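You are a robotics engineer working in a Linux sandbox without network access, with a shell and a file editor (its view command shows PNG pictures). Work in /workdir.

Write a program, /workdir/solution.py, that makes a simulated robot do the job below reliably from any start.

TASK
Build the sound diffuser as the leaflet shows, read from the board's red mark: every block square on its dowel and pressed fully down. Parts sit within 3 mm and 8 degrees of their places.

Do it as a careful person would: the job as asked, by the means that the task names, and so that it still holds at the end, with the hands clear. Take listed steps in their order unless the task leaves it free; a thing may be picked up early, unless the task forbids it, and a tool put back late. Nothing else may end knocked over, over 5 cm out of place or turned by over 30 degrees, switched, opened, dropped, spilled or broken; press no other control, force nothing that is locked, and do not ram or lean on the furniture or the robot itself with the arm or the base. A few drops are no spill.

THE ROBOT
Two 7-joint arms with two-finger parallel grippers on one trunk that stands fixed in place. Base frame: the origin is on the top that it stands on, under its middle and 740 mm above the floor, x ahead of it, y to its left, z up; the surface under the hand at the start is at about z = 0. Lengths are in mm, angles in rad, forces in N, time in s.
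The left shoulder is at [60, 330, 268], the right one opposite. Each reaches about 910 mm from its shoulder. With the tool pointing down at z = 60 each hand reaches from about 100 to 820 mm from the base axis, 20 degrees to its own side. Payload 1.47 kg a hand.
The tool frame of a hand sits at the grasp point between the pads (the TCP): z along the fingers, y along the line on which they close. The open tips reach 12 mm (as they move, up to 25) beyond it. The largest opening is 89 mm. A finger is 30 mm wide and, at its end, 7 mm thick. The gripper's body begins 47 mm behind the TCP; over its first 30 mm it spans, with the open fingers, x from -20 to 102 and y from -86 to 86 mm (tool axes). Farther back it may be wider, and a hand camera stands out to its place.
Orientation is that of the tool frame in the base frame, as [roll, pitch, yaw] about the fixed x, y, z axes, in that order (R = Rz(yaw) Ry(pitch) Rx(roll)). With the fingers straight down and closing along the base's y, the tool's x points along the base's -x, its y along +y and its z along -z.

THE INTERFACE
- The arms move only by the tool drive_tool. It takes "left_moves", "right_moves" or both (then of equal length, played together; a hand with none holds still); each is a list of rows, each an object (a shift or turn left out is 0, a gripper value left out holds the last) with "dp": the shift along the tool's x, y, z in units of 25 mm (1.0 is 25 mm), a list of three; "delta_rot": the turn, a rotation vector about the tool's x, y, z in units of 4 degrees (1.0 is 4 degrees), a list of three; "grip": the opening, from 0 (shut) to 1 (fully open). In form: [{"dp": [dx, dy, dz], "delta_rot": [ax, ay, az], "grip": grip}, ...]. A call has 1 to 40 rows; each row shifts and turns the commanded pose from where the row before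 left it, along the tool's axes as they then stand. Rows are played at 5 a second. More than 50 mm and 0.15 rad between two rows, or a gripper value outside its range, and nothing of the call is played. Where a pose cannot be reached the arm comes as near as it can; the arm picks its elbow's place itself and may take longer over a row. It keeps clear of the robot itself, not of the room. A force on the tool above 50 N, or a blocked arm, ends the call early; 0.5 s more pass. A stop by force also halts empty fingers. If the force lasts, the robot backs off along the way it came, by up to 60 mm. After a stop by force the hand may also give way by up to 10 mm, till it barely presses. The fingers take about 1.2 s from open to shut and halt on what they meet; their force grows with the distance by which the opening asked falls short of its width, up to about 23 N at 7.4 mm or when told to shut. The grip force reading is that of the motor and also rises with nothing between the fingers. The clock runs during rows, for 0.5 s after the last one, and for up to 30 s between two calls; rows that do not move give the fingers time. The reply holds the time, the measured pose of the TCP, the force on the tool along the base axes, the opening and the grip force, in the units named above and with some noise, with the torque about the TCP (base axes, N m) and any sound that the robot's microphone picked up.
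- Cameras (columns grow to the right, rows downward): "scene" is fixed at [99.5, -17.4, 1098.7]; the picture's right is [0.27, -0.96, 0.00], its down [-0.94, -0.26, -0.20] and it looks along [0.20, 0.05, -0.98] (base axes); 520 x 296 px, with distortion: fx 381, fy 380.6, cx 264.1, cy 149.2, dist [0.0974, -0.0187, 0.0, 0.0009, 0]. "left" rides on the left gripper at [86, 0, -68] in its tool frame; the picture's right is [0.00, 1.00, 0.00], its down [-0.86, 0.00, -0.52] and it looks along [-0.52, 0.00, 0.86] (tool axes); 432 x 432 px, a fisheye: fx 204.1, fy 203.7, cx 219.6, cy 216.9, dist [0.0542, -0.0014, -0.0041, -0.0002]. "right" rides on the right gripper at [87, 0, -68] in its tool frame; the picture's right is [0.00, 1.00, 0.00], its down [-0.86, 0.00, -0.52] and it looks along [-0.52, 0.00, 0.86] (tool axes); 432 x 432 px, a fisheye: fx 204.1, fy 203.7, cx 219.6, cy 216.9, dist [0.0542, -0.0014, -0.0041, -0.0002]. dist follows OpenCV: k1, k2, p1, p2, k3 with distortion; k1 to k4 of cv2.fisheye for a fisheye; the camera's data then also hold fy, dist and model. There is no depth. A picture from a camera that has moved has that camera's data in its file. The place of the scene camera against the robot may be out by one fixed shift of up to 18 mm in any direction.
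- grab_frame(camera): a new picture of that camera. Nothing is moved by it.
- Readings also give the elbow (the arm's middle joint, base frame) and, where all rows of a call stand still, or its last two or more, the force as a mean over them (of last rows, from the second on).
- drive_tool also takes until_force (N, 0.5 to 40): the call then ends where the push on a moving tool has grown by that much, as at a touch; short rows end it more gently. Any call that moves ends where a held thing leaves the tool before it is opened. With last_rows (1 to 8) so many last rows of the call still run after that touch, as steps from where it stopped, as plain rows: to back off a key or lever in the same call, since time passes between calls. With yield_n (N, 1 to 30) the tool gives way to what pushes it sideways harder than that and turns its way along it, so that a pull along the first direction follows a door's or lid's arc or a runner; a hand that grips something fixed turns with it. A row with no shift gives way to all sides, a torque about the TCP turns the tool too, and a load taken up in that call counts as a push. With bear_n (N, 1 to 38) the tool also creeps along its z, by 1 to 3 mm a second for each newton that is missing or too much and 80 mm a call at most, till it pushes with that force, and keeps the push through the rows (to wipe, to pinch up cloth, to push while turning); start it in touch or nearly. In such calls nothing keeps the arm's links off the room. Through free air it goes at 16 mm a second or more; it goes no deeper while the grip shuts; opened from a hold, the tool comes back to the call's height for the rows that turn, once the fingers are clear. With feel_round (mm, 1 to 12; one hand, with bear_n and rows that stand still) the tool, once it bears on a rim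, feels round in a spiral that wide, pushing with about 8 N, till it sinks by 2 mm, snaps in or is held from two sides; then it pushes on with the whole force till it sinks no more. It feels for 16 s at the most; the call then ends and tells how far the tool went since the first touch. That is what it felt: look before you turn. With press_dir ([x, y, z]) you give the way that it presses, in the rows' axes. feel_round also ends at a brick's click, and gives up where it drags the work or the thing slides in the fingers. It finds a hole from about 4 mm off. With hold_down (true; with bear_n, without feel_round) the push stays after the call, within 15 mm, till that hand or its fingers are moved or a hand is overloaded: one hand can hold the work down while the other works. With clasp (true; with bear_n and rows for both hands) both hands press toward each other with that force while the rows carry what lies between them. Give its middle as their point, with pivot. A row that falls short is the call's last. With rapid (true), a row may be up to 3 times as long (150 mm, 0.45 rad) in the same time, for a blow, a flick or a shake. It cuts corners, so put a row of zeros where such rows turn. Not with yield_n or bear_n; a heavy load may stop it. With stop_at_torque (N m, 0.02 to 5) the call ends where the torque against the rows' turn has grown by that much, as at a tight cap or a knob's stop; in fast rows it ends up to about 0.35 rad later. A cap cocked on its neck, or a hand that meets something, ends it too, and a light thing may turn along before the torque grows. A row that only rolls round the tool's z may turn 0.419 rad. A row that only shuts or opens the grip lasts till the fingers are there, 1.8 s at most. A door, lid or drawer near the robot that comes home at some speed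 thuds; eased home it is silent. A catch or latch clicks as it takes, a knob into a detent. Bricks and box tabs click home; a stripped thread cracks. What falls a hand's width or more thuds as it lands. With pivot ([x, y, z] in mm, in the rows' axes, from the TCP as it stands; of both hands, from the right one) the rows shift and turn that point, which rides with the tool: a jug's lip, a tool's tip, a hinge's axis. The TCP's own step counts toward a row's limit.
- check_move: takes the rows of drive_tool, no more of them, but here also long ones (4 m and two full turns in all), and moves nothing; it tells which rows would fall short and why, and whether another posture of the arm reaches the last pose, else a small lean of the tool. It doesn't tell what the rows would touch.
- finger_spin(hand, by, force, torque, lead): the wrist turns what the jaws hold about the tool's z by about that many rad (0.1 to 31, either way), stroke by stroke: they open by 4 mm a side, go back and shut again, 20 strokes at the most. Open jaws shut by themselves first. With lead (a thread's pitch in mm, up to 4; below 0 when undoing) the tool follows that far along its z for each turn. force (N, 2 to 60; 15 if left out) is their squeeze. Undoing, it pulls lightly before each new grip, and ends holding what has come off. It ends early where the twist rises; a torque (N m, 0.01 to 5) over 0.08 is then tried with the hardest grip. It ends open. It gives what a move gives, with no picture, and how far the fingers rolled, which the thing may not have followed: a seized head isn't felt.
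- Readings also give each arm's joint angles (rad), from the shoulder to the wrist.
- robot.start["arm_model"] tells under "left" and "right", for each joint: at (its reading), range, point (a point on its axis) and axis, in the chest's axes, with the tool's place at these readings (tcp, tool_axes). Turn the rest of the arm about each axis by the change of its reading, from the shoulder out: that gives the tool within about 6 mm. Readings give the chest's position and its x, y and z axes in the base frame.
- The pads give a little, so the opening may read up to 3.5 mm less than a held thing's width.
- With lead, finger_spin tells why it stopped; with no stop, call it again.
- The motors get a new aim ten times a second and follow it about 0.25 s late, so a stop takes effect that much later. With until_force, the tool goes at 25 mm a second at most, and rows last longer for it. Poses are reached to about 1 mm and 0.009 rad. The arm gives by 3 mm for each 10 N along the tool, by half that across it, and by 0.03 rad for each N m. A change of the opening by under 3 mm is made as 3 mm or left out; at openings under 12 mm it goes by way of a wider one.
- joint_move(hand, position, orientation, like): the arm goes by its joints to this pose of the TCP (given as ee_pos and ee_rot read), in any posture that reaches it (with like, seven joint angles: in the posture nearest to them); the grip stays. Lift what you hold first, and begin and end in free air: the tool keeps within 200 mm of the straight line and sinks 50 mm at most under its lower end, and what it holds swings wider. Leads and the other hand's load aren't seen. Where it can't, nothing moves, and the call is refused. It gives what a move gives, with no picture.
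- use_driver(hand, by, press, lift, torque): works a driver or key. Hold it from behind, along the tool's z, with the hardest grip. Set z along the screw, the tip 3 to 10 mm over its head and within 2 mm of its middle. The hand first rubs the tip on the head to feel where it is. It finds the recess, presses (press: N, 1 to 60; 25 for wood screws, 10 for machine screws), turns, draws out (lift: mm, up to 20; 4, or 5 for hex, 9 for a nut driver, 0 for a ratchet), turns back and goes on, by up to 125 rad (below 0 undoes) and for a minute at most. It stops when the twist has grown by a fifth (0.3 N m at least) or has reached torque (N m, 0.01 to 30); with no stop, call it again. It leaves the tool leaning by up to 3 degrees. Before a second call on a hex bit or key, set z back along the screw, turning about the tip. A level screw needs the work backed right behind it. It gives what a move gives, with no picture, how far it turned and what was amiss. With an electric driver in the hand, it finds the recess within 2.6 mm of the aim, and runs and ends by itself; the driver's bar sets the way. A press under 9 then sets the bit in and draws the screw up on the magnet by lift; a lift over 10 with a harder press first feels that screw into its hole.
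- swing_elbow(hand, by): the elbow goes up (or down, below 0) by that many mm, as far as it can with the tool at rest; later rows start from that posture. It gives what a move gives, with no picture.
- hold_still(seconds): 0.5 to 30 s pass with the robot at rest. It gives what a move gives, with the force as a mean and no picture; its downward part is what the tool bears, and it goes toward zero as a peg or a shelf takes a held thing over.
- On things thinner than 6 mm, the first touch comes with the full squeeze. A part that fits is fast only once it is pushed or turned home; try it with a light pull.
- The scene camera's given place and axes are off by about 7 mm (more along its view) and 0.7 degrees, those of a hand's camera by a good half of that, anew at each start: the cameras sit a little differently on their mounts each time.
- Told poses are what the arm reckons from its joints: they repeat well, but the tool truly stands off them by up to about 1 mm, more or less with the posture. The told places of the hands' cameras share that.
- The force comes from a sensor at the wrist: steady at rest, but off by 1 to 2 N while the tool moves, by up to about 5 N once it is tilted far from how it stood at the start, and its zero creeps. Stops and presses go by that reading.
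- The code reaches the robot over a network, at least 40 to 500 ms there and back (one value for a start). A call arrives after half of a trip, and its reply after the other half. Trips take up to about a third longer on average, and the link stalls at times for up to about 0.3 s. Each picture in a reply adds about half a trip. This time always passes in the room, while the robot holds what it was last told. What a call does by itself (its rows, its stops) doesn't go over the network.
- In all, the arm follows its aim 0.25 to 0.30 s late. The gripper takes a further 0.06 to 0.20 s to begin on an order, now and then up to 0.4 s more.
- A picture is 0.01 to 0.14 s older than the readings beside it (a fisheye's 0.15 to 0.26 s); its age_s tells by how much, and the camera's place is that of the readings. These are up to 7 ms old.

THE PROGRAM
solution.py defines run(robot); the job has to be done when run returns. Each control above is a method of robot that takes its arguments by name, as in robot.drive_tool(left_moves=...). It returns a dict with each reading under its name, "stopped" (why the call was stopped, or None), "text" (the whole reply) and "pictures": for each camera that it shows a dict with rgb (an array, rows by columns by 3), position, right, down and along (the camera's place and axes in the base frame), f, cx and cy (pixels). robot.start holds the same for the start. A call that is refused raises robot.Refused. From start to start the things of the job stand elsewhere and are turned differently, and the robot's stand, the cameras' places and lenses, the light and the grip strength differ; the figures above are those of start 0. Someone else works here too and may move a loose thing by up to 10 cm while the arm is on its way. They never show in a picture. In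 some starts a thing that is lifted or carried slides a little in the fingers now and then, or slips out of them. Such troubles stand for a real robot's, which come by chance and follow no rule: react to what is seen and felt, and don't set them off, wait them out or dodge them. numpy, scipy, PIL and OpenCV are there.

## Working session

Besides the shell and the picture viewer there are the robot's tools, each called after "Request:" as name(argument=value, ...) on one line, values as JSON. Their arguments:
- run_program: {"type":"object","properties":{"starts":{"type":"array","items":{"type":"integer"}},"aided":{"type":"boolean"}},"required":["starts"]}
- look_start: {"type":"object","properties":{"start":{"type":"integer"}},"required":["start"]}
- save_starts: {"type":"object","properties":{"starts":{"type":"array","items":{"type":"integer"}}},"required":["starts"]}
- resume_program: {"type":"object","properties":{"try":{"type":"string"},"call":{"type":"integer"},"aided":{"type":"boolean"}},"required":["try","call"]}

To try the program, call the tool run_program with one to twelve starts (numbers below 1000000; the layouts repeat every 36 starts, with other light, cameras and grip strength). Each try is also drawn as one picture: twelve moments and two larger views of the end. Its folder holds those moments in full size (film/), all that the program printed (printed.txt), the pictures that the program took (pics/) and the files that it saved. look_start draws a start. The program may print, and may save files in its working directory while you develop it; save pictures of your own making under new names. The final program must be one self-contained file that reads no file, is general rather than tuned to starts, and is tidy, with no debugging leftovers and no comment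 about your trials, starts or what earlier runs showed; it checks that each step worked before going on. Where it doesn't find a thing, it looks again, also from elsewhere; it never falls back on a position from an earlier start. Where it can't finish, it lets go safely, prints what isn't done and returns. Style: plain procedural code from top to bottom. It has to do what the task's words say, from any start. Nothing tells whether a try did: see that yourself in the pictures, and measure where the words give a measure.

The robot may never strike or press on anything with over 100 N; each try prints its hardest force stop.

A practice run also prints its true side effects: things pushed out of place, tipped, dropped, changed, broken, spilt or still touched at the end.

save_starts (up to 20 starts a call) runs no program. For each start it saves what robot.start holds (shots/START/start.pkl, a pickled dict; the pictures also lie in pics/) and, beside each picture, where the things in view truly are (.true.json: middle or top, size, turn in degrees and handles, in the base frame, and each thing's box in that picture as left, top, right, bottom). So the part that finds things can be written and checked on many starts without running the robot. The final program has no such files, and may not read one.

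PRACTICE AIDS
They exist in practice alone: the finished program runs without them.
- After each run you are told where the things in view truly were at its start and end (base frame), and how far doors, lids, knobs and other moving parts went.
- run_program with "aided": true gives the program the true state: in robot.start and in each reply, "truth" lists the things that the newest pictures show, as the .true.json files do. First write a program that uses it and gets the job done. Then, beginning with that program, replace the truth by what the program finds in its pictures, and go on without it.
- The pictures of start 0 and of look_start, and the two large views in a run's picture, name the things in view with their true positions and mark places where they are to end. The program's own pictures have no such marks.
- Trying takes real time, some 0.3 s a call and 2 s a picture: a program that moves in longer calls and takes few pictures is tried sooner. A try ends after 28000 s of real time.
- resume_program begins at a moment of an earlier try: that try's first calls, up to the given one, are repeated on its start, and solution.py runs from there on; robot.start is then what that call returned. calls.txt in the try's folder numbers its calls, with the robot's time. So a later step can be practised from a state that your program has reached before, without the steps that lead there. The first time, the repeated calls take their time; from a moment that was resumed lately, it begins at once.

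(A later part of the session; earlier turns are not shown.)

Request:
run_program(starts=[94,96,97,98,100,101], aided=true)

```text
start 94: the program ran to its end; ended at 2785 s after 1428 calls; force stops 0; side effects: none; picture: runs/022_start94/film.png
truly, at the start (base frame, mm): dowel board middle [293.0, 10.0, 16.0], turned -90.0 degrees; beige block middle [142.0, 112.0, 15.0], turned -177.0 degrees; beige block middle [437.0, -165.0, 15.0], turned -23.0 degrees; beige block middle [199.0, 200.0, 15.0], turned -32.0 degrees; beige block middle [491.0, -268.0, 15.0], turned 19.0 degrees; beige block middle [116.0, 46.0, 15.0], turned -17.0 degrees; teal block middle [508.0, 287.0, 28.0], turned -134.0 degrees; teal block middle [289.0, -156.0, 28.0], turned -110.0 degrees; teal block middle [272.0, 321.0, 28.0], turned -55.0 degrees; teal block middle [357.0, 319.0, 28.0], turned 11.0 degrees; teal block middle [338.0, 401.0, 28.0], turned -160.0 degrees; brown block middle [275.0, -239.0, 40.0], turned 130.0 degrees; brown block middle [437.0, -11.0, 40.0], turned 60.0 degrees; brown block middle [117.0, -175.0, 40.0], turned 127.0 degrees; brown block middle [192.0, -170.0, 40.0], turned -63.0 degrees; brown block middle [565.0, -244.0, 40.0], turned -100.0 degrees
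truly, at the end (base frame, mm): dowel board middle [293.0, 10.0, 16.0], turned -90.0 degrees; beige block middle [279.0, 86.0, 36.0], turned 180.0 degrees; beige block middle [317.0, -66.0, 36.0], turned 91.0 degrees; beige block middle [317.0, 10.0, 36.0], turned -90.0 degrees; beige block middle [355.0, 48.0, 36.0], turned 90.0 degrees; beige block middle [241.0, -28.0, 36.0], turned 0.0 degrees; teal block middle [279.0, -66.0, 49.0], turned 90.0 degrees; teal block middle [317.0, 86.0, 49.0], turned -90.0 degrees; teal block middle [355.0, -28.0, 49.0], turned -90.0 degrees; teal block middle [279.0, 10.0, 49.0], turned -90.0 degrees; teal block middle [241.0, 48.0, 49.0], turned 90.0 degrees; brown block middle [355.0, 86.0, 61.0], turned 180.0 degrees; brown block middle [317.0, -28.0, 61.0], turned -180.0 degrees; brown block middle [346.0, 206.0, 19.0], turned 8.0 degrees; brown block middle [279.0, 48.0, 61.0], turned -90.0 degrees; brown block middle [241.0, 10.0, 61.0], turned 0.0 degrees
[79] note: dropped on purpose 1
[81] Setback: the beige block slipped from the fingers
[333] Setback: no block that is due can be taken
[382] note: dropped on purpose 4
[384] Setback: the beige block slipped from the fingers
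[523] note: dropped on purpose 7
[525] Setback: the teal block slipped from the fingers
[583] Setback: the right arm stopped on its way: stopped (right hand): the arm was blocked (forearm on something outside); the com
[637] Setback: the teal block isn't where it was
[766] Setback: the left hand stopped on its way up
[925] note: dropped on purpose 10
[927] Setback: the brown block slipped from the fingers
[1070] note: dropped on purpose 13
[1072] Setback: the brown block slipped from the fingers
[1296] Setback: the left arm stopped on its way: stopped (left hand): the held thing left the tool; the commanded pose is now the 
[1359] Setback: the right arm stopped on its way: stopped (right hand): the arm was blocked (upper arm on something outside); the 
[1418] Setback: the right arm can't make way
[1419] Setback: the right arm can't make way
[1420] Setback: the right arm can't make way
[1421] Setback: the right arm can't make way
[1422] Setback: the right arm can't make way
[1423] Setback: the right arm can't make way
[1424] Setback: the right arm can't make way
[1425] Setback: the right arm can't make way
[1426] Setback: the right arm can't make way
[1427] Setback: the right arm can't make way
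[1428] Setback: the right arm can't make way
[1428] Not done: 1 of the brown blocks.
[1428] Not done: 5 of the grey blocks.
clock 2784 real 2109

start 96: the program ran to its end; ended at 2347 s after 1396 calls; force stops 0; side effects: none; picture: runs/022_start96/film.png
truly, at the start (base frame, mm): dowel board middle [343.0, 60.0, 16.0], turned -90.0 degrees; beige block middle [407.0, 347.0, 15.0], turned 15.0 degrees; beige block middle [395.0, -313.0, 15.0], turned -125.0 degrees; beige block middle [429.0, 462.0, 15.0], turned 126.0 degrees; beige block middle [125.0, -205.0, 15.0], turned 1.0 degrees; beige block middle [185.0, -33.0, 15.0], turned -89.0 degrees; teal block middle [305.0, 245.0, 28.0], turned -164.0 degrees; teal block middle [295.0, 337.0, 28.0], turned 75.0 degrees; teal block middle [479.0, 299.0, 28.0], turned 162.0 degrees; teal block middle [553.0, 367.0, 28.0], turned 53.0 degrees; brown block middle [190.0, -145.0, 40.0], turned 155.0 degrees; brown block middle [137.0, 149.0, 40.0], turned -58.0 degrees; brown block middle [388.0, -110.0, 40.0], turned -147.0 degrees; brown block middle [288.0, -250.0, 40.0], turned 67.0 degrees; brown block middle [167.0, 49.0, 40.0], turned 97.0 degrees; grey block middle [134.0, 251.0, 53.0], turned 87.0 degrees
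truly, at the end (base frame, mm): dowel board middle [343.0, 61.0, 16.0], turned -90.0 degrees; beige block middle [405.0, 99.0, 36.0], turned 1.0 degrees; beige block middle [329.0, 136.0, 36.0], turned -90.0 degrees; beige block middle [367.0, 61.0, 36.0], turned 91.0 degrees; beige block middle [367.0, -15.0, 36.0], turned 1.0 degrees; beige block middle [291.0, 22.0, 36.0], turned -90.0 degrees; teal block middle [367.0, 137.0, 49.0], turned -180.0 degrees; teal block middle [329.0, -16.0, 49.0], turned -90.0 degrees; teal block middle [291.0, 98.0, 49.0], turned 0.0 degrees; teal block middle [329.0, 60.0, 49.0], turned 90.0 degrees; teal block middle [405.0, 23.0, 49.0], turned 91.0 degrees; brown block middle [329.0, 98.0, 61.0], turned -180.0 degrees; brown block middle [291.0, 60.0, 61.0], turned 1.0 degrees; brown block middle [405.0, 137.0, 61.0], turned -90.0 degrees; brown block middle [367.0, 23.0, 61.0], turned 90.0 degrees; brown block middle [291.0, -16.0, 61.0], turned 1.0 degrees
[81] note: dropped on purpose 1
[83] Setback: the beige block slipped from the fingers
[166] Setback: a brown block isn't where it was
[291] Setback: the beige block isn't where it was
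[353] note: dropped on purpose 4
[355] Setback: the grey block slipped from the fingers
[535] note: dropped on purpose 7
[537] Setback: the teal block slipped from the fingers
[706] note: dropped on purpose 10
[708] Setback: the brown block slipped from the fingers
[758] Setback: the right arm stopped on its way: stopped (right hand): the arm was blocked; the commanded pose is now the measured
[832] Setback: no block that is due can be taken
[878] Setback: no block that is due can be taken
[924] Setback: the right arm stopped on its way: stopped (right hand): the arm was blocked (upper arm on something outside); the c
[1108] note: dropped on purpose 13
[1110] Setback: the brown block slipped from the fingers
[1326] note: dropped on purpose 16
[1328] Setback: the grey block slipped from the fingers
[1385] Setback: the right arm can't make way
[1386] Setback: the right arm can't make way
[1387] Setback: the right arm can't make way
[1388] Setback: the right arm can't make way
[1389] Setback: the right arm can't make way
[1390] Setback: the right arm can't make way
[1391] Setback: the right arm can't make way
[1392] Setback: the right arm can't make way
[1393] Setback: the right arm can't make way
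[1394] Setback: the right arm can't make way
[1395] Setback: the right arm can't make way
[1396] Setback: the right arm can't make way
[1396] Not done: 4 of the grey blocks.
clock 2347 real 1995

start 97: the program ran to its end; ended at 2246 s after 1409 calls; force stops 0; side effects: none; picture: runs/022_start97/film.png
truly, at the start (base frame, mm): dowel board middle [343.0, -340.0, 16.0], turned -90.0 degrees; beige block middle [484.0, -319.0, 15.0], turned 14.0 degrees; beige block middle [113.0, -500.0, 15.0], turned -63.0 degrees; beige block middle [181.0, -167.0, 15.0], turned 89.0 degrees; beige block middle [202.0, -536.0, 15.0], turned -144.0 degrees; beige block middle [120.0, -632.0, 15.0], turned 147.0 degrees; teal block middle [379.0, -176.0, 28.0], turned 150.0 degrees; teal block middle [388.0, -561.0, 28.0], turned -79.0 degrees; teal block middle [269.0, -119.0, 28.0], turned -145.0 degrees; teal block middle [190.0, -259.0, 28.0], turned 32.0 degrees; teal block middle [193.0, -332.0, 28.0], turned 126.0 degrees; brown block middle [526.0, -664.0, 40.0], turned -163.0 degrees; brown block middle [92.0, -38.0, 40.0], turned -150.0 degrees; brown block middle [330.0, -530.0, 40.0], turned 179.0 degrees; brown block middle [484.0, -478.0, 40.0], turned 22.0 degrees; brown block middle [448.0, -641.0, 40.0], turned 66.0 degrees
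truly, at the end (base frame, mm): dowel board middle [343.0, -340.0, 16.0], turned -90.0 degrees; beige block middle [291.0, -378.0, 36.0], turned 0.0 degrees; beige block middle [329.0, -264.0, 36.0], turned 91.0 degrees; beige block middle [367.0, -416.0, 36.0], turned 90.0 degrees; teal block middle [329.0, -340.0, 49.0], turned 90.0 degrees; teal block middle [291.0, -302.0, 49.0], turned -90.0 degrees; teal block middle [367.0, -264.0, 49.0], turned 180.0 degrees; teal block middle [329.0, -416.0, 49.0], turned 0.0 degrees; teal block middle [405.0, -378.0, 49.0], turned 0.0 degrees; brown block middle [405.0, -264.0, 61.0], turned -90.0 degrees; brown block middle [367.0, -378.0, 61.0], turned 90.0 degrees; brown block middle [329.0, -302.0, 61.0], turned 180.0 degrees; brown block middle [291.0, -416.0, 61.0], turned -180.0 degrees; brown block middle [291.0, -340.0, 61.0], turned 90.0 degrees; grey block middle [291.0, -264.0, 74.0], turned 90.0 degrees; grey block middle [405.0, -416.0, 74.0], turned 180.0 degrees
[122] note: dropped on purpose 1
[124] Setback: the beige block slipped from the fingers
[286] note: dropped on purpose 4
[288] Setback: the beige block slipped from the fingers
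[425] Setback: the teal block isn't where it was
[533] note: dropped on purpose 7
[535] Setback: the teal block slipped from the fingers
[727] note: dropped on purpose 10
[729] Setback: the brown block slipped from the fingers
[893] note: dropped on purpose 13
[895] Setback: the brown block slipped from the fingers
[1109] note: dropped on purpose 16
[1111] Setback: the grey block slipped from the fingers
[1282] note: dropped on purpose 19
[1284] Setback: the grey block slipped from the fingers
[1409] The diffuser is built: each block is pressed home on its dowel.
clock 2246 real 1867

start 98: the program ran to its end; ended at 4316 s after 2288 calls; force stops 0; side effects: none; picture: runs/022_start98/film.png
truly, at the start (base frame, mm): dowel board middle [343.0, -40.0, 16.0], turned -90.0 degrees; beige block middle [479.0, -68.0, 15.0], turned 121.0 degrees; beige block middle [404.0, -318.0, 15.0], turned -115.0 degrees; beige block middle [499.0, 112.0, 15.0], turned -21.0 degrees; beige block middle [154.0, 31.0, 15.0], turned -46.0 degrees; beige block middle [234.0, -386.0, 15.0], turned 176.0 degrees; teal block middle [581.0, 221.0, 28.0], turned -108.0 degrees; teal block middle [234.0, -284.0, 28.0], turned 85.0 degrees; teal block middle [435.0, 210.0, 28.0], turned 90.0 degrees; teal block middle [288.0, 164.0, 28.0], turned -28.0 degrees; teal block middle [323.0, 334.0, 28.0], turned -142.0 degrees; brown block middle [490.0, -272.0, 40.0], turned 105.0 degrees; brown block middle [403.0, 323.0, 40.0], turned 34.0 degrees; brown block middle [123.0, -92.0, 40.0], turned -155.0 degrees; brown block middle [139.0, -226.0, 40.0], turned 151.0 degrees; brown block middle [317.0, -344.0, 40.0], turned -64.0 degrees
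truly, at the end (base frame, mm): dowel board middle [341.0, -31.0, 16.0], turned -88.0 degrees; beige block middle [367.0, -106.0, 36.0], turned -89.0 degrees; beige block middle [365.0, -30.0, 36.0], turned 2.0 degrees; beige block middle [290.0, -70.0, 36.0], turned -88.0 degrees; beige block middle [324.0, 45.0, 36.0], turned -178.0 degrees; teal block middle [329.0, -107.0, 49.0], turned -178.0 degrees; teal block middle [404.0, -67.0, 49.0], turned 92.0 degrees; teal block middle [288.0, 6.0, 49.0], turned 91.0 degrees; teal block middle [327.0, -31.0, 49.0], turned -89.0 degrees; teal block middle [362.0, 46.0, 49.0], turned -179.0 degrees; brown block middle [326.0, 7.0, 61.0], turned -178.0 degrees; brown block middle [400.0, 47.0, 61.0], turned 2.0 degrees; brown block middle [366.0, -68.0, 61.0], turned 2.0 degrees; brown block middle [291.0, -108.0, 61.0], turned -179.0 degrees; brown block middle [289.0, -32.0, 61.0], turned 2.0 degrees; grey block middle [364.0, 8.0, 74.0], turned -178.0 degrees
[81] note: dropped on purpose 1
[83] Setback: the beige block slipped from the fingers
[226] note: dropped on purpose 4
[228] Setback: the teal block slipped from the fingers
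[441] note: dropped on purpose 7
[443] Setback: the teal block slipped from the fingers
[640] note: dropped on purpose 10
[642] Setback: the brown block slipped from the fingers
[793] Setback: the right hand stopped on its way up
[896] note: dropped on purpose 13
[898] Setback: the brown block slipped from the fingers
[994] Setback: the left hand stopped on its way up
[1076] Setback: the brown block isn't where it was
[1211] Setback: the brown block doesn't go onto its dowel
[1346] Setback: the right hand stopped on its way up
[1418] Setback: the right hand stopped on its way up
[1692] note: dropped on purpose 16
[1694] Setback: the grey block slipped from the fingers
[1844] Setback: the grey block doesn't go onto its dowel
[2023] Setback: no block that is due can be taken
[2075] Setback: no block that is due can be taken
[2117] Setback: no block that is due can be taken
[2161] Setback: no block that is due can be taken
[2206] Setback: no block that is due can be taken
[2247] Setback: no block that is due can be taken
[2285] note: not taken grey False
[2285] note: not taken grey False
[2285] note: not taken grey False
[2285] note: not taken grey False
[2285] note: not taken grey False
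[2285] note: not taken grey False
[2285] note: not taken grey False
[2285] note: not taken grey False
[2285] note: not taken grey False
[2285] note: not taken grey False
[2285] note: not taken grey False
[2285] note: not taken grey False
[2286] Setback: the left arm can't make way
[2287] Setback: the left arm can't make way
[2288] Setback: the left arm can't make way
[2288] Not done: 2 of the grey blocks.
clock 4316 real 3795

start 100: the program ran to its end; ended at 286 s after 149 calls; force stops 0; side effects: none; picture: runs/022_start100/film.png
truly, at the start (base frame, mm): dowel board middle [297.0, 61.0, 16.0], turned 83.0 degrees; beige block middle [452.0, 52.0, 15.0], turned 168.0 degrees; beige block middle [452.0, -265.0, 15.0], turned 37.0 degrees; beige block middle [375.0, 387.0, 15.0], turned -160.0 degrees; beige block middle [375.0, -340.0, 15.0], turned -78.0 degrees; beige block middle [342.0, -148.0, 15.0], turned 124.0 degrees; teal block middle [452.0, 184.0, 28.0], turned -179.0 degrees; teal block middle [169.0, -200.0, 28.0], turned 140.0 degrees; teal block middle [452.0, 120.0, 28.0], turned -28.0 degrees; teal block middle [346.0, 256.0, 28.0], turned -11.0 degrees; teal block middle [278.0, 226.0, 28.0], turned -19.0 degrees; brown block middle [466.0, -90.0, 40.0], turned 6.0 degrees; brown block middle [133.0, 161.0, 40.0], turned 5.0 degrees; brown block middle [135.0, -57.0, 40.0], turned 86.0 degrees; brown block middle [261.0, -111.0, 40.0], turned 75.0 degrees; brown block middle [277.0, -326.0, 40.0], turned -133.0 degrees
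truly, at the end (base frame, mm): dowel board middle [297.0, 61.0, 16.0], turned 83.0 degrees; beige block middle [301.0, -16.0, 36.0], turned 172.0 degrees; beige block middle [452.0, -265.0, 15.0], turned 37.0 degrees; beige block middle [375.0, 387.0, 15.0], turned -160.0 degrees; beige block middle [375.0, -340.0, 15.0], turned -78.0 degrees; beige block middle [164.0, -158.0, 19.0], turned -102.0 degrees; teal block middle [452.0, 184.0, 28.0], turned -179.0 degrees; teal block middle [169.0, -220.0, 28.0], turned 134.0 degrees; teal block middle [452.0, 120.0, 28.0], turned -28.0 degrees; teal block middle [346.0, 256.0, 28.0], turned -11.0 degrees; teal block middle [278.0, 226.0, 28.0], turned -19.0 degrees; brown block middle [466.0, -90.0, 40.0], turned 6.0 degrees; brown block middle [133.0, 161.0, 40.0], turned 5.0 degrees; brown block middle [135.0, -57.0, 40.0], turned 86.0 degrees; brown block middle [261.0, -111.0, 40.0], turned 75.0 degrees; brown block middle [277.0, -326.0, 40.0], turned -133.0 degrees
[81] note: dropped on purpose 1
[83] Setback: the beige block slipped from the fingers
[132] note: not taken beige False
[132] note: not taken beige False
[132] note: not taken beige False
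[132] note: not taken beige False
[132] Setback: the right arm can't make way
[133] Setback: the right arm can't make way
[139] Setback: the right arm can't make way
[140] Setback: the right arm can't make way
[141] Setback: the right arm can't make way
[144] Setback: the right arm can't make way
[145] Setback: the right arm can't make way
[146] Setback: the right arm can't make way
[147] Setback: the right arm can't make way
[148] Setback: the right arm can't make way
[149] Setback: the right arm can't make way
[149] Not done: 4 of the beige blocks.
[149] Not done: 5 of the teal blocks.
[149] Not done: 5 of the brown blocks.
[149] Not done: 5 of the grey blocks.
clock 286 real 246

start 101: the program ran to its end; ended at 3074 s after 1704 calls; force stops 0; side effects: none; picture: runs/022_start101/film.png
truly, at the start (base frame, mm): dowel board middle [320.0, -123.0, 16.0], turned -89.0 degrees; beige block middle [623.0, 144.0, 15.0], turned -46.0 degrees; beige block middle [493.0, -145.0, 15.0], turned 19.0 degrees; beige block middle [98.0, 89.0, 15.0], turned -169.0 degrees; beige block middle [179.0, -326.0, 15.0], turned 11.0 degrees; beige block middle [345.0, -386.0, 15.0], turned 104.0 degrees; teal block middle [261.0, 65.0, 28.0], turned -82.0 degrees; teal block middle [226.0, -579.0, 28.0], turned 33.0 degrees; teal block middle [141.0, 243.0, 28.0], turned 93.0 degrees; teal block middle [402.0, 259.0, 28.0], turned 5.0 degrees; teal block middle [109.0, -121.0, 28.0], turned -109.0 degrees; brown block middle [286.0, -462.0, 40.0], turned 5.0 degrees; brown block middle [491.0, -316.0, 40.0], turned 9.0 degrees; brown block middle [488.0, -398.0, 40.0], turned -1.0 degrees; brown block middle [171.0, -480.0, 40.0], turned -55.0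 degrees; brown block middle [424.0, -293.0, 40.0], turned 24.0 degrees
truly, at the end (base frame, mm): dowel board middle [319.0, -123.0, 16.0], turned -89.0 degrees; beige block middle [381.0, -84.0, 36.0], turned -89.0 degrees; beige block middle [268.0, -161.0, 36.0], turned 91.0 degrees; beige block middle [304.0, -47.0, 36.0], turned -179.0 degrees; beige block middle [344.0, -199.0, 36.0], turned 1.0 degrees; beige block middle [343.0, -123.0, 36.0], turned 90.0 degrees; teal block middle [267.0, -85.0, 49.0], turned -179.0 degrees; teal block middle [306.0, -199.0, 49.0], turned -179.0 degrees; teal block middle [382.0, -160.0, 49.0], turned 90.0 degrees; teal block middle [342.0, -47.0, 49.0], turned 0.0 degrees; teal block middle [305.0, -123.0, 49.0], turned -90.0 degrees; brown block middle [305.0, -85.0, 61.0], turned 91.0 degrees; brown block middle [380.0, -46.0, 61.0], turned 91.0 degrees; brown block middle [344.0, -161.0, 61.0], turned 1.0 degrees; brown block middle [268.0, -199.0, 61.0], turned 91.0 degrees; brown block middle [267.0, -123.0, 61.0], turned 0.0 degrees
[88] note: dropped on purpose 1
[90] Setback: the beige block slipped from the fingers
[260] note: dropped on purpose 4
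[262] Setback: the teal block slipped from the fingers
[357] Setback: the beige block isn't where it was
[555] note: dropped on purpose 7
[557] Setback: the teal block slipped from the fingers
[756] note: dropped on purpose 10
[758] Setback: the brown block slipped from the fingers
[914] note: dropped on purpose 13
[916] Setback: the brown block slipped from the fingers
[1166] note: dropped on purpose 16
[1168] Setback: the grey block slipped from the fingers
[1220] Setback: no block that is due can be taken
[1285] Setback: no block that is due can be taken
[1344] Setback: no block that is due can be taken
[1402] Setback: no block that is due can be taken
[1450] Setback: no block that is due can be taken
[1509] Setback: no block that is due can be taken
[1571] Setback: no block that is due can be taken
[1631] Setback: no block that is due can be taken
[1701] Setback: no block that is due can be taken
[1704] Not done: 4 of the grey blocks.
clock 3074 real 2443
```

```bash
cd /workdir; ls; ls dev src; wc -l src/*; cat dev/tail.py; cat dev/build.py; cat dev/d.sh; cat dev/rp.py
```

```text
dev
pics
runs
shots
solution.py
src
start0
v
dev:
a1.py
a2.py
a3.py
a4.py
a5.py
a6.py
a7.py
ba0.py
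ba1.pkl
ba1.py
ba2.py
base.py
build.py
ch1.py
col1.py
d.sh
e1.py
e2.py
e3.py
e4.py
e5.py
e_a.py
e_b.py
e_c.py
e_d.py
e_e.py
e_f.py
ed.py
exp_head.py
f1.py
f2.py
f3.py
jm.npy
job55.pkl
job55b.pkl
kin0.py
kin1.py
ld.py
leaf1.py
leaf2.py
m.py
meas.py
mont.py
off.py
offall.sh
pl1.py
press.pkl
q1.py
q10.py
q11.py
q12.py
q13.py
q14.py
q15.py
q16.py
q17.py
q18.py
q19.py
q2.py
q3.py
q4.py
q5.py
q6.py
q7.py
q8.py
q9.py
rp.py
self.pkl
sights.pkl
survey_tail.py
t2.py
t_ik.py
tail.py
worlds.pkl

src:
p1_geom.py
p2_arm.py
p3_cam.py
p4_fit.py
p5_find.py
p6_plan.py
p7_act.py
p8_stock.py
p9_main.py
   84 src/p1_geom.py
   94 src/p2_arm.py
  110 src/p3_cam.py
  143 src/p4_fit.py
  179 src/p5_find.py
  284 src/p6_plan.py
  113 src/p7_act.py
  146 src/p8_stock.py
  350 src/p9_main.py
 1503 total


# ======================= development only
import pickle, time, builtins, types, traceback
np.set_printoptions(precision=2, suppress=True, linewidth=250)
DEV = {"truth": [], "n": 0, "pics": 0, "out": None, "clock": 0}
def fmt(a):
    if isinstance(a, (float, np.floating)): return "%.2f" % a
    if isinstance(a, (tuple, list)): return "(" + " ".join(fmt(x) for x in a) + ")"
    if isinstance(a, np.ndarray) and a.ndim == 1: return "[" + " ".join("%.2f" % x for x in a) + "]"
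    return str(a)
def dbg(*a):
    DEV["out"].write("%d p%d %.0fs " % (DEV["n"], DEV["pics"], DEV["clock"]) + " ".join(fmt(x) for x in a) + "\n"); DEV["out"].flush()
def print(*a):
    dbg("PRINT", *a); builtins.print(("[%d] " % DEV["n"] + " ".join(str(x) for x in a))[:130])
def dbg_true(thing, frame):
    name = "dowel board" if "mark" in thing else thing["colour"] + " block"
    T = [t for t in DEV["truth"] if t["name"] == name]
    if not T: return None
    t = min(T, key=lambda t: norm(t["centre"] - thing["pose"][:3, 3]))
    d = thing["pose"][:3, 3] - t["centre"]
    return d @ frame[:3, :3] if norm(d) < 25 else None
def dbg_stock(job, views):
    dbg("STOCK", len(views), "board", job["board"]["pose"][:2, 3], np.degrees(yaw_of(job["board"]["pose"])), "placed", len(placed(job)), "blocks", len(job["blocks"]), "clutter", job["clutter"].n)
    dbg("   ", [(b["colour"], int(b["pose"][0, 3]), int(b["pose"][1, 3]), b.get("certainty")) for b in job["blocks"] if b["dowel"] is None])
    for h in HANDS:
        c = job["cameras"][h]; dbg("    cam", h, (inv(MOUNT) @ c["mount"])[:3, 3], np.degrees(rotvec(inv(MOUNT) @ c["mount"])), c["zoom"] * 100)
def dbg_drop(job, hand, place):
    if done(job) in DEV.setdefault("drops", set(DROPS)):
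        DEV["drops"].remove(done(job)); k = done(job)
        if k % 2: move(job, hand, [shift(-60, 150 if hand == "right" else -150, 0) @ hand_pose(job, hand) @ turn("y", 0.3)])
        set_opening(job, hand, OPENING); set_opening(job, hand, 0); print("note: dropped on purpose", k)
DROPS = (1, 4, 7, 10, 13, 16, 19)
def recorder(robot):
    f = open("calls.pkl", "wb")
    def keep(name, kw, r):
        r2 = r
        if isinstance(r, dict):
            r2 = dict(r, pictures={c: dict(p, rgb=cv2.imencode(".png", p["rgb"])[1]) for c, p in (r.get("pictures") or {}).items()})
        pickle.dump((name, kw, r2), f); f.flush()
    def wrap_call(name):
        def call(**kw):
            DEV["n"] += 1
            try: r = getattr(robot, name)(**kw)
            except robot.Refused as e:
                keep(name, kw, str(e)); dbg("REFUSED", name, e); raise
            keep(name, kw, r); DEV["clock"] = r.get("clock", DEV["clock"])
            if name == "grab_frame": DEV["truth"] = r.get("truth") or []; DEV["pics"] += 1
            extra = [l for l in r["text"].split("\n") if l and not l.startswith(("left", "right", "chest", "clock"))]
            if extra and name != "grab_frame" and name != "hold_still": dbg("  text:", " | ".join(extra)[:300])
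            return r
        return call
    keep("start", {}, robot.start)
    return types.SimpleNamespace(start=robot.start, Refused=robot.Refused, **{n: wrap_call(n) for n in ("drive_tool", "joint_move", "grab_frame", "hold_still", "check_move", "swing_elbow")})
real_run = run
def run(robot):
    DEV["out"] = open("dbg.txt", "w"); t0 = time.time()
    try: real_run(recorder(robot))
    except Exception: dbg(traceback.format_exc()); raise
    builtins.print("clock %.0f real %.0f" % (DEV["clock"], time.time() - t0))
import glob,re,sys
def text(dev):
    s=''.join(open(f).read() for f in sorted(glob.glob('/workdir/src/p?_*.py')))
    if dev: return re.sub(r'(?m)^(\s*)#: ',r'\1',s)+open('/workdir/dev/tail.py').read()
    return re.sub(r'(?m)^ *#: .*\n','',s)
if __name__=='__main__':
    s=text(sys.argv[1]=='dev'); compile(s,'solution.py','exec'); open('/workdir/solution.py','w').write(s); print(len(s.split('\n')),'lines')
#!/bin/bash
# d.sh run from to [width]
awk -v a=$2 -v b=$3 '$1>=a && $1<=b' /workdir/runs/$1*/dbg.txt | grep -v " others \|  cam \|WALLS" | sed 's/; the commanded pose.*//; s/the force on the tool changed by as much as was asked/touch/' | cut -c1-${4:-175}
"""replay helpers: exec(SRC) gives the dev build; replay(dir, stop) runs it against the log"""
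from ld import *
import build, cv2, numpy as np, types
def calls(d):
    d=glob.glob('/workdir/runs/'+d+'*')[0] if not os.path.isdir(d) else d
    out=[]; f=open(d+'/calls.pkl','rb')
    while True:
        try: n,kw,r=pickle.load(f)
        except EOFError: return out
        if isinstance(r,dict):
            for p in r['pictures'].values(): p['rgb']=cv2.imdecode(p['rgb'],1)
        out.append((n,kw,r))
class Refused(Exception): pass
class End(BaseException): pass
def fake(C,stop=None):
    k=[0]
    def mk(name):
        def call(**kw):
            k[0]+=1
            if k[0]>=len(C) or (stop and k[0]>stop): raise End('end')
            n,kw0,r=C[k[0]]
            if n!=name: raise End('diverged at %d: %s vs logged %s'%(k[0],name,n))
            if isinstance(r,str): raise Refused(r)
            return r
        return call
    return types.SimpleNamespace(start=C[0][2],Refused=Refused,**{n:mk(n) for n in ("drive_tool","joint_move","grab_frame","hold_still","check_move","swing_elbow")})
SRC=build.text(True)+DRAW+'''
def replay(d,stop=None):
    os.makedirs('/tmp/rp',exist_ok=True); os.chdir('/tmp/rp'); C=calls(d); DEV.update(n=0,pics=0)
    try: run(fake(C,stop))
    except End as e: builtins.print(e)
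    return DEV['job'],C
def view_at(C,k,cams):
    r=[c[2] for c in C[:k] if isinstance(c[2],dict) and 'left_ee_pos' in c[2]][-1]; h=C[k][1]['camera']
    v=make_view(cams[h],C[k][2]['pictures'][h],told_pose(r,h),body_of(r)); v.update(hand=h,truth=C[k][2].get('truth'),reading=r,k=k); return v
P=builtins.print
'''
```

```bash
cd /workdir; cat src/p1* src/p2* src/p3*
```

```text
"""Builds the sound diffuser: reads the leaflet, then sets each block on its dowel, the shortest first.

Lengths are in mm, angles in rad. A pose is a 4 x 4 matrix. A thing is a dict with the pose of its
middle and its half sizes. All that is known about the robot and the table is kept in the dict `job`.
"""
import itertools

import cv2
import numpy as np
from numpy.linalg import inv, norm
from scipy import ndimage
from scipy.spatial import KDTree
from scipy.spatial.distance import cdist
from scipy.spatial.transform import Rotation

HANDS = ("left", "right")
OTHER = {"left": "right", "right": "left"}


# ---------------------------------------------------------------- geometry

def shift(x=0.0, y=0.0, z=0.0):
    pose = np.eye(4)
    pose[:3, 3] = x, y, z
    return pose


def turn(axis, angle):
    """The turn about "x", "y" or "z"; an array of angles gives an array of poses."""
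    i, j = {"x": (1, 2), "y": (2, 0), "z": (0, 1)}[axis]
    pose = np.tile(np.eye(4), np.shape(angle) + (1, 1))
    pose[..., i, i] = pose[..., j, j] = np.cos(angle)
    pose[..., j, i] = np.sin(angle)
    pose[..., i, j] = -pose[..., j, i]
    return pose


def twist(step):
    """The pose for a shift and a rotation vector."""
    pose = shift(*step[:3])
    pose[:3, :3] = cv2.Rodrigues(np.asarray(step[3:], float))[0]
    return pose


def put(pose, points):
    return np.asarray(points, float) @ pose[..., :3, :3].swapaxes(-1, -2) + pose[..., None, :3, 3]


def rotvec(pose):
    return Rotation.from_matrix(pose[:3, :3]).as_rotvec()


def yaw_of(pose):
    return np.arctan2(pose[1, 0], pose[0, 0])


def wrap(angle, period=2 * np.pi):
    return (angle + period / 2) % period - period / 2


def lattice(*axes):
    return np.stack(np.meshgrid(*axes, indexing="ij"), -1).reshape(-1, len(axes)).astype(float)


def box(pose, *half):
    return {"pose": pose, "half": np.array(half, float)}


def all_but(one, boxes):
    return [other for other in boxes if other is not one]


def box_distances(boxes, points):
    """Signed distances, boxes by points."""
    local = put(inv(np.array([b["pose"] for b in boxes])), points)
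    out = np.abs(local) - np.array([b["half"] for b in boxes])[:, None]
    return norm(np.maximum(out, 0), axis=2) + np.minimum(out.max(2), 0)


def pointing_down(x, y, z, yaw):
    """A tool pose with the fingers down and the camera on the side that yaw points to."""
    return shift(x, y, z) @ turn("z", yaw) @ turn("x", np.pi)


# ---------------------------------------------------------------- the arms
# The figures are the right arm's, stretched upward from its shoulder; the left is its mirror image.

MIRROR = {"right": np.eye(4), "left": np.diag([1.0, -1, 1, 1])}
SHOULDER = shift(60, -330, 268)
JOINT_AXES = "zyzyzyz"
JOINT_POINTS = np.array([[0, 0, 0], [0, 0, 0], [0, 0, 293], [52.5, 0, 293],
                         [-25, 0, 635.5], [-25, 0, 635.5], [-101, 0, 732.5]])
TOOL_AT_ZERO = shift(-101, 0, 882.3) @ turn("z", np.pi)
JOINT_LOW = np.array([-2.8, -1.85, -2.8, 0.65, -2.85, -1.5, -2.7])
JOINT_HIGH = np.array([2.8, 1.9, 2.8, 3.08, 2.85, 2.9, 2.7])
LINK_TUBES = [  # link, radius, centre line
    (0, 46, [(0, 0, -260), (0, 0, -100)]),
    (1, 48, [(0, 0, -100), (0, 0, 0), (0, 75, 0)]),
    (2, 48, [(0, 75, 0), (0, 75, 105), (0, 0, 105), (0, 0, 200)]),
    (3, 45, [(0, 0, 200), (52, 0, 293), (52, -75, 293)]),
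    (4, 42, [(52, -75, 293), (-25, -70, 365), (-25, 0, 365), (-25, 0, 480)]),
    (5, 40, [(-25, 0, 480), (-25, 0, 520), (-25, -55, 590), (-25, -55, 635)]),
    (6, 42, [(-25, 30, 635), (-25, 0, 635), (-101, 0, 640), (-101, 0, 720)])]


def link_poses(q):
    """How each link of the right arm has moved from its place at zero, the base first."""
    poses = [SHOULDER]
    for axis, point, angle in zip(JOINT_AXES, JOINT_POINTS, q):
        poses.append(poses[-1] @ shift(*point) @ turn(axis, angle) @ shift(*-point))
    return poses


def tool_pose(hand, q):
    return MIRROR[hand] @ link_poses(q)[7] @ TOOL_AT_ZERO @ MIRROR[hand]


def postures(hand, pose):
    """All joint angles that give the tool this pose, in steps of the last joint."""
    goal = inv(SHOULDER) @ MIRROR[hand] @ pose @ MIRROR[hand]
    q7 = np.arctan2(goal[1, 3], goal[0, 3]) - yaw_of(goal) + np.radians(np.arange(720) // 2)
    side = np.resize([1, -1], len(q7))
    hand_link = goal @ turn("z", np.pi - q7) @ shift(*JOINT_POINTS[5] - TOOL_AT_ZERO[:3, 3])
    wx, wy, wz = np.einsum("nij,ni->jn", hand_link[:, :3, :3], hand_link[:, :3, 3])
    upper, fore = np.diff(JOINT_POINTS[[1, 3, 5]] @ [1j, 0, 1])
    with np.errstate(invalid="ignore"):
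        reach = wx ** 2 + wy ** 2 + wz ** 2 - abs(upper) ** 2 - abs(fore) ** 2
        q4 = np.angle(upper / fore) + np.arccos(reach / (2 * abs(upper * fore)))
        along = (upper * np.exp(-1j * q4) + fore).real
        q6 = side * np.arccos(along / np.hypot(wx, wz)) - np.arctan2(wx, wz)
    q5 = np.arctan2(wy, -wx * np.cos(q6) - wz * np.sin(q6))
    r = hand_link @ turn("y", -q6) @ turn("z", -q5) @ turn("y", -q4)
    q = np.stack([np.arctan2(r[:, 1, 2], r[:, 0, 2]), np.arccos(np.clip(r[:, 2, 2], -1, 1)),
                  np.arctan2(r[:, 2, 1], -r[:, 2, 0]), q4, q5, q6, q7], 1)
    q = wrap(np.vstack([q, q * [1, -1, 1, 1, 1, 1, 1] + [np.pi, 0, np.pi, 0, 0, 0, 0]]))
    return q[((q > JOINT_LOW) & (q < JOINT_HIGH)).all(1)]


def balls(points, radius):
    return np.column_stack([points, np.full(len(points), radius)])


def tube(line, radius):
    return balls(np.vstack([np.linspace(a, b, int(norm(np.subtract(b, a)) / (0.7 * radius)) + 2)
                            for a, b in zip(line, line[1:])]), radius)


def moved(pose, shape):
    return np.column_stack([put(pose, shape[:, :3]), shape[:, 3]])


LINK_SHAPES = [tube(line, radius) for _, radius, line in LINK_TUBES]


def arm_shapes(hand, q):
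    """Each link of the arm as balls (x, y, z, radius)."""
    return [moved(MIRROR[hand] @ pose, shape) for pose, shape in zip(link_poses(q), LINK_SHAPES)]


def tip_reach(opening):
    """How far the finger tips reach beyond the TCP."""
    return np.sqrt(55 ** 2 - (opening / 2 - 9) ** 2) - 29.9


def gripper_shape(opening):
    """The gripper as balls in the tool frame."""
    pad, tip = opening / 2, tip_reach(opening)
    x, outer, up = lattice(np.linspace(-15, 15, 7), [0, 1], np.linspace(0.5, 58, 9)).T
    finger = balls(np.column_stack([x, pad + 0.5 + outer * (6 + 0.47 * up), tip - up]), 0.5)
    knuckle = tube([(0, pad + 22, tip - 56), (0, pad + 38, tip - 78), (0, 45, -85)], 11)
    side = np.vstack([finger, knuckle])
    return np.vstack([side, side * [1, -1, 1, 1],
                      balls(lattice([-5, 10], np.linspace(-40, 40, 7), [-62, -80]), 16),
                      balls(lattice([-8, 8], [-27, 0, 27], [-102, -130, -160]), 30),
                      tube([(-40, 0, -92), (-40, 0, -105)], 20),
                      tube([(37, 0, -120), (88, 0, -86), (88, 0, -76)], 20)])


# ---------------------------------------------------------------- pictures

MOUNT = shift(86, 0, -68) @ turn("z", np.pi / 2) @ turn("x", np.radians(-31.16))


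def told_pose(reading, hand):
    pose = shift(*reading[hand + "_ee_pos"])
    pose[:3, :3] = Rotation.from_euler("xyz", reading[hand + "_ee_rot"]).as_matrix()
    return pose


def camera_pose(view):
    return view["tool"] @ view["camera"]["mount"]


def through_lens(view, points):
    """The pixels of points that are given in the camera's frame."""
    lens, (k1, k2, k3, k4) = view["lens"], view["lens"]["dist"]
    off_axis = np.hypot(points[..., 0], points[..., 1]) + 1e-9
    angle = np.arctan2(off_axis, points[..., 2])
    a2 = angle * angle
    scale = view["camera"]["zoom"] * angle * (1 + a2 * (k1 + a2 * (k2 + a2 * (k3 + a2 * k4)))) / off_axis
    return points[..., :2] * scale[..., None] * [lens["f"], lens["fy"]] + [lens["cx"], lens["cy"]]


def project(view, points):
    return through_lens(view, put(inv(camera_pose(view)), points))


def sample(image, pixels):
    """Interpolates the image at an array of pixels; outside of the image the value is 0."""
    flat = pixels.reshape(-1, 2).astype(np.float32)
    values = cv2.remap(image, np.resize(flat, (len(flat) // 256 + 1, 256, 2)), None, cv2.INTER_LINEAR)
    return values.reshape((-1,) + image.shape[2:])[:len(flat)].reshape(pixels.shape[:-1] + image.shape[2:])


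def ramp(value, low, high):
    return np.clip((value - low) / (high - low), 0, 1).astype(np.float32)


def colour_maps(rgb):
    """How well each pixel suits each colour, from 0 to 1, judged against the table's wood."""
    red, green, blue = cv2.split(np.log(cv2.GaussianBlur(rgb, (0, 0), 1.0) + 4))
    table = (red - blue > 0.35) & (green > np.median(green) - 0.3)
    warm, yellow, light = (c - np.median(c[table]) if table.any() else c
                           for c in (red - green, green - blue, (red + green + blue) / 3))
    hue = warm - 0.7 * yellow
    wood = ramp(np.abs(hue + 0.02), 0.13, 0.08) * ramp(yellow, -0.27, -0.18)
    neutral = ramp(np.abs(warm + 0.25), 0.16, 0.1) * ramp(yellow, -0.18, -0.27)
    standing_out = light - cv2.blur(light * wood, (91, 91)) / (cv2.blur(wood, (91, 91)) + 1e-3)
    return {"wood": wood, "grey": neutral, "teal": ramp(warm, -0.4, -0.55) * ramp(yellow, -0.65, -0.5),
            "brown": ramp(hue, 0.04, 0.09) * ramp(warm, -0.18, -0.1) * ramp(warm, 0.45, 0.3),
            "beige": wood * (0.3 + 0.7 * ramp(standing_out, 0.1, 0.28)),
            "red": ramp(hue, 0.25, 0.35)}


def edge_directions(rgb):
    """The direction of the edge at each pixel as a vector of its doubled angle, short where it is faint."""
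    dx, dy = (cv2.Sobel(rgb, -1, *order) / 8 for order in ((1, 0), (0, 1)))
    xx, yy, xy = (dx * dx).sum(2), (dy * dy).sum(2), (dx * dy).sum(2)
    faint = 0.07 * (rgb.mean(2) + 35)
    return cv2.GaussianBlur(np.dstack([yy - xx, -2 * xy]) / (xx + yy + faint ** 2)[..., None], (0, 0), 0.8)


def make_view(camera, picture, tool, body):
    """A picture with all that is worked out from it. `body` is the robot as balls."""
    rgb = picture["rgb"].astype(np.float32)
    view = {"camera": camera, "lens": picture, "tool": tool, "rgb": cv2.GaussianBlur(rgb, (0, 0), 0.7)}
    view.update(colour_maps(rgb), directions=edge_directions(view["rgb"]))
    view["open"] = cv2.circle(np.zeros(rgb.shape[:2], np.float32), (int(picture["cx"]), int(picture["cy"])),
                              int(1.13 * picture["f"]), 1, -1)
    body = moved(inv(camera_pose(view)), body)
    distance = norm(body[:, :3], axis=1)
    ahead = (distance > 2 * body[:, 3]) & (body[:, 2] > 0)
    sizes = picture["f"] * (1.1 * body[:, 3] + 5) / distance
    for pixel, size in zip(through_lens(view, body[ahead, :3]), sizes[ahead]):
        cv2.circle(view["open"], (int(pixel[0]), int(pixel[1])), int(size), 0, -1)
    return view


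def hidden(boxes, eye, points):
    """Which of the points the boxes hide from the eye."""
    if not boxes:
        return np.zeros(len(points), bool)
    into = inv(np.array([b["pose"] for b in boxes]))
    half = np.array([b["half"] for b in boxes])[:, None] + 0.4
    start = put(into, eye[None])
    way = put(into, points) - start + 1e-9
    enter, leave = ((sign * np.sign(way) * half - start) / way for sign in (-1, 1))
    return (np.maximum(enter.max(2), 0) < np.minimum(leave.min(2), 0.99)).any(0)


def nearest_views(views, point, count):
    """The views that see the point best."""
    seeing = [v for v in views if sample(v["open"], project(v, point[None]))[0] > 0.5]
    distances = np.array([norm(camera_pose(v)[:3, 3] - point) for v in seeing])
    return [seeing[k] for rank, k in enumerate(distances.argsort()[:count])
            if rank < 2 or distances[k] < 1.4 * distances.min()]


def votes(views, colour, points):
    """The share of the views that see this colour at each point; nearer views count for more."""
    total = weights = 0
    for view in views:
        values = sample(np.dstack([view[colour], view["open"]]), project(view, points))
        weight = values[..., 1] * (400 / norm(points - camera_pose(view)[:3, 3], axis=-1)) ** 4
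        total, weights = total + weight * values[..., 0], weights + weight
    return total / (weights + 0.05)
```

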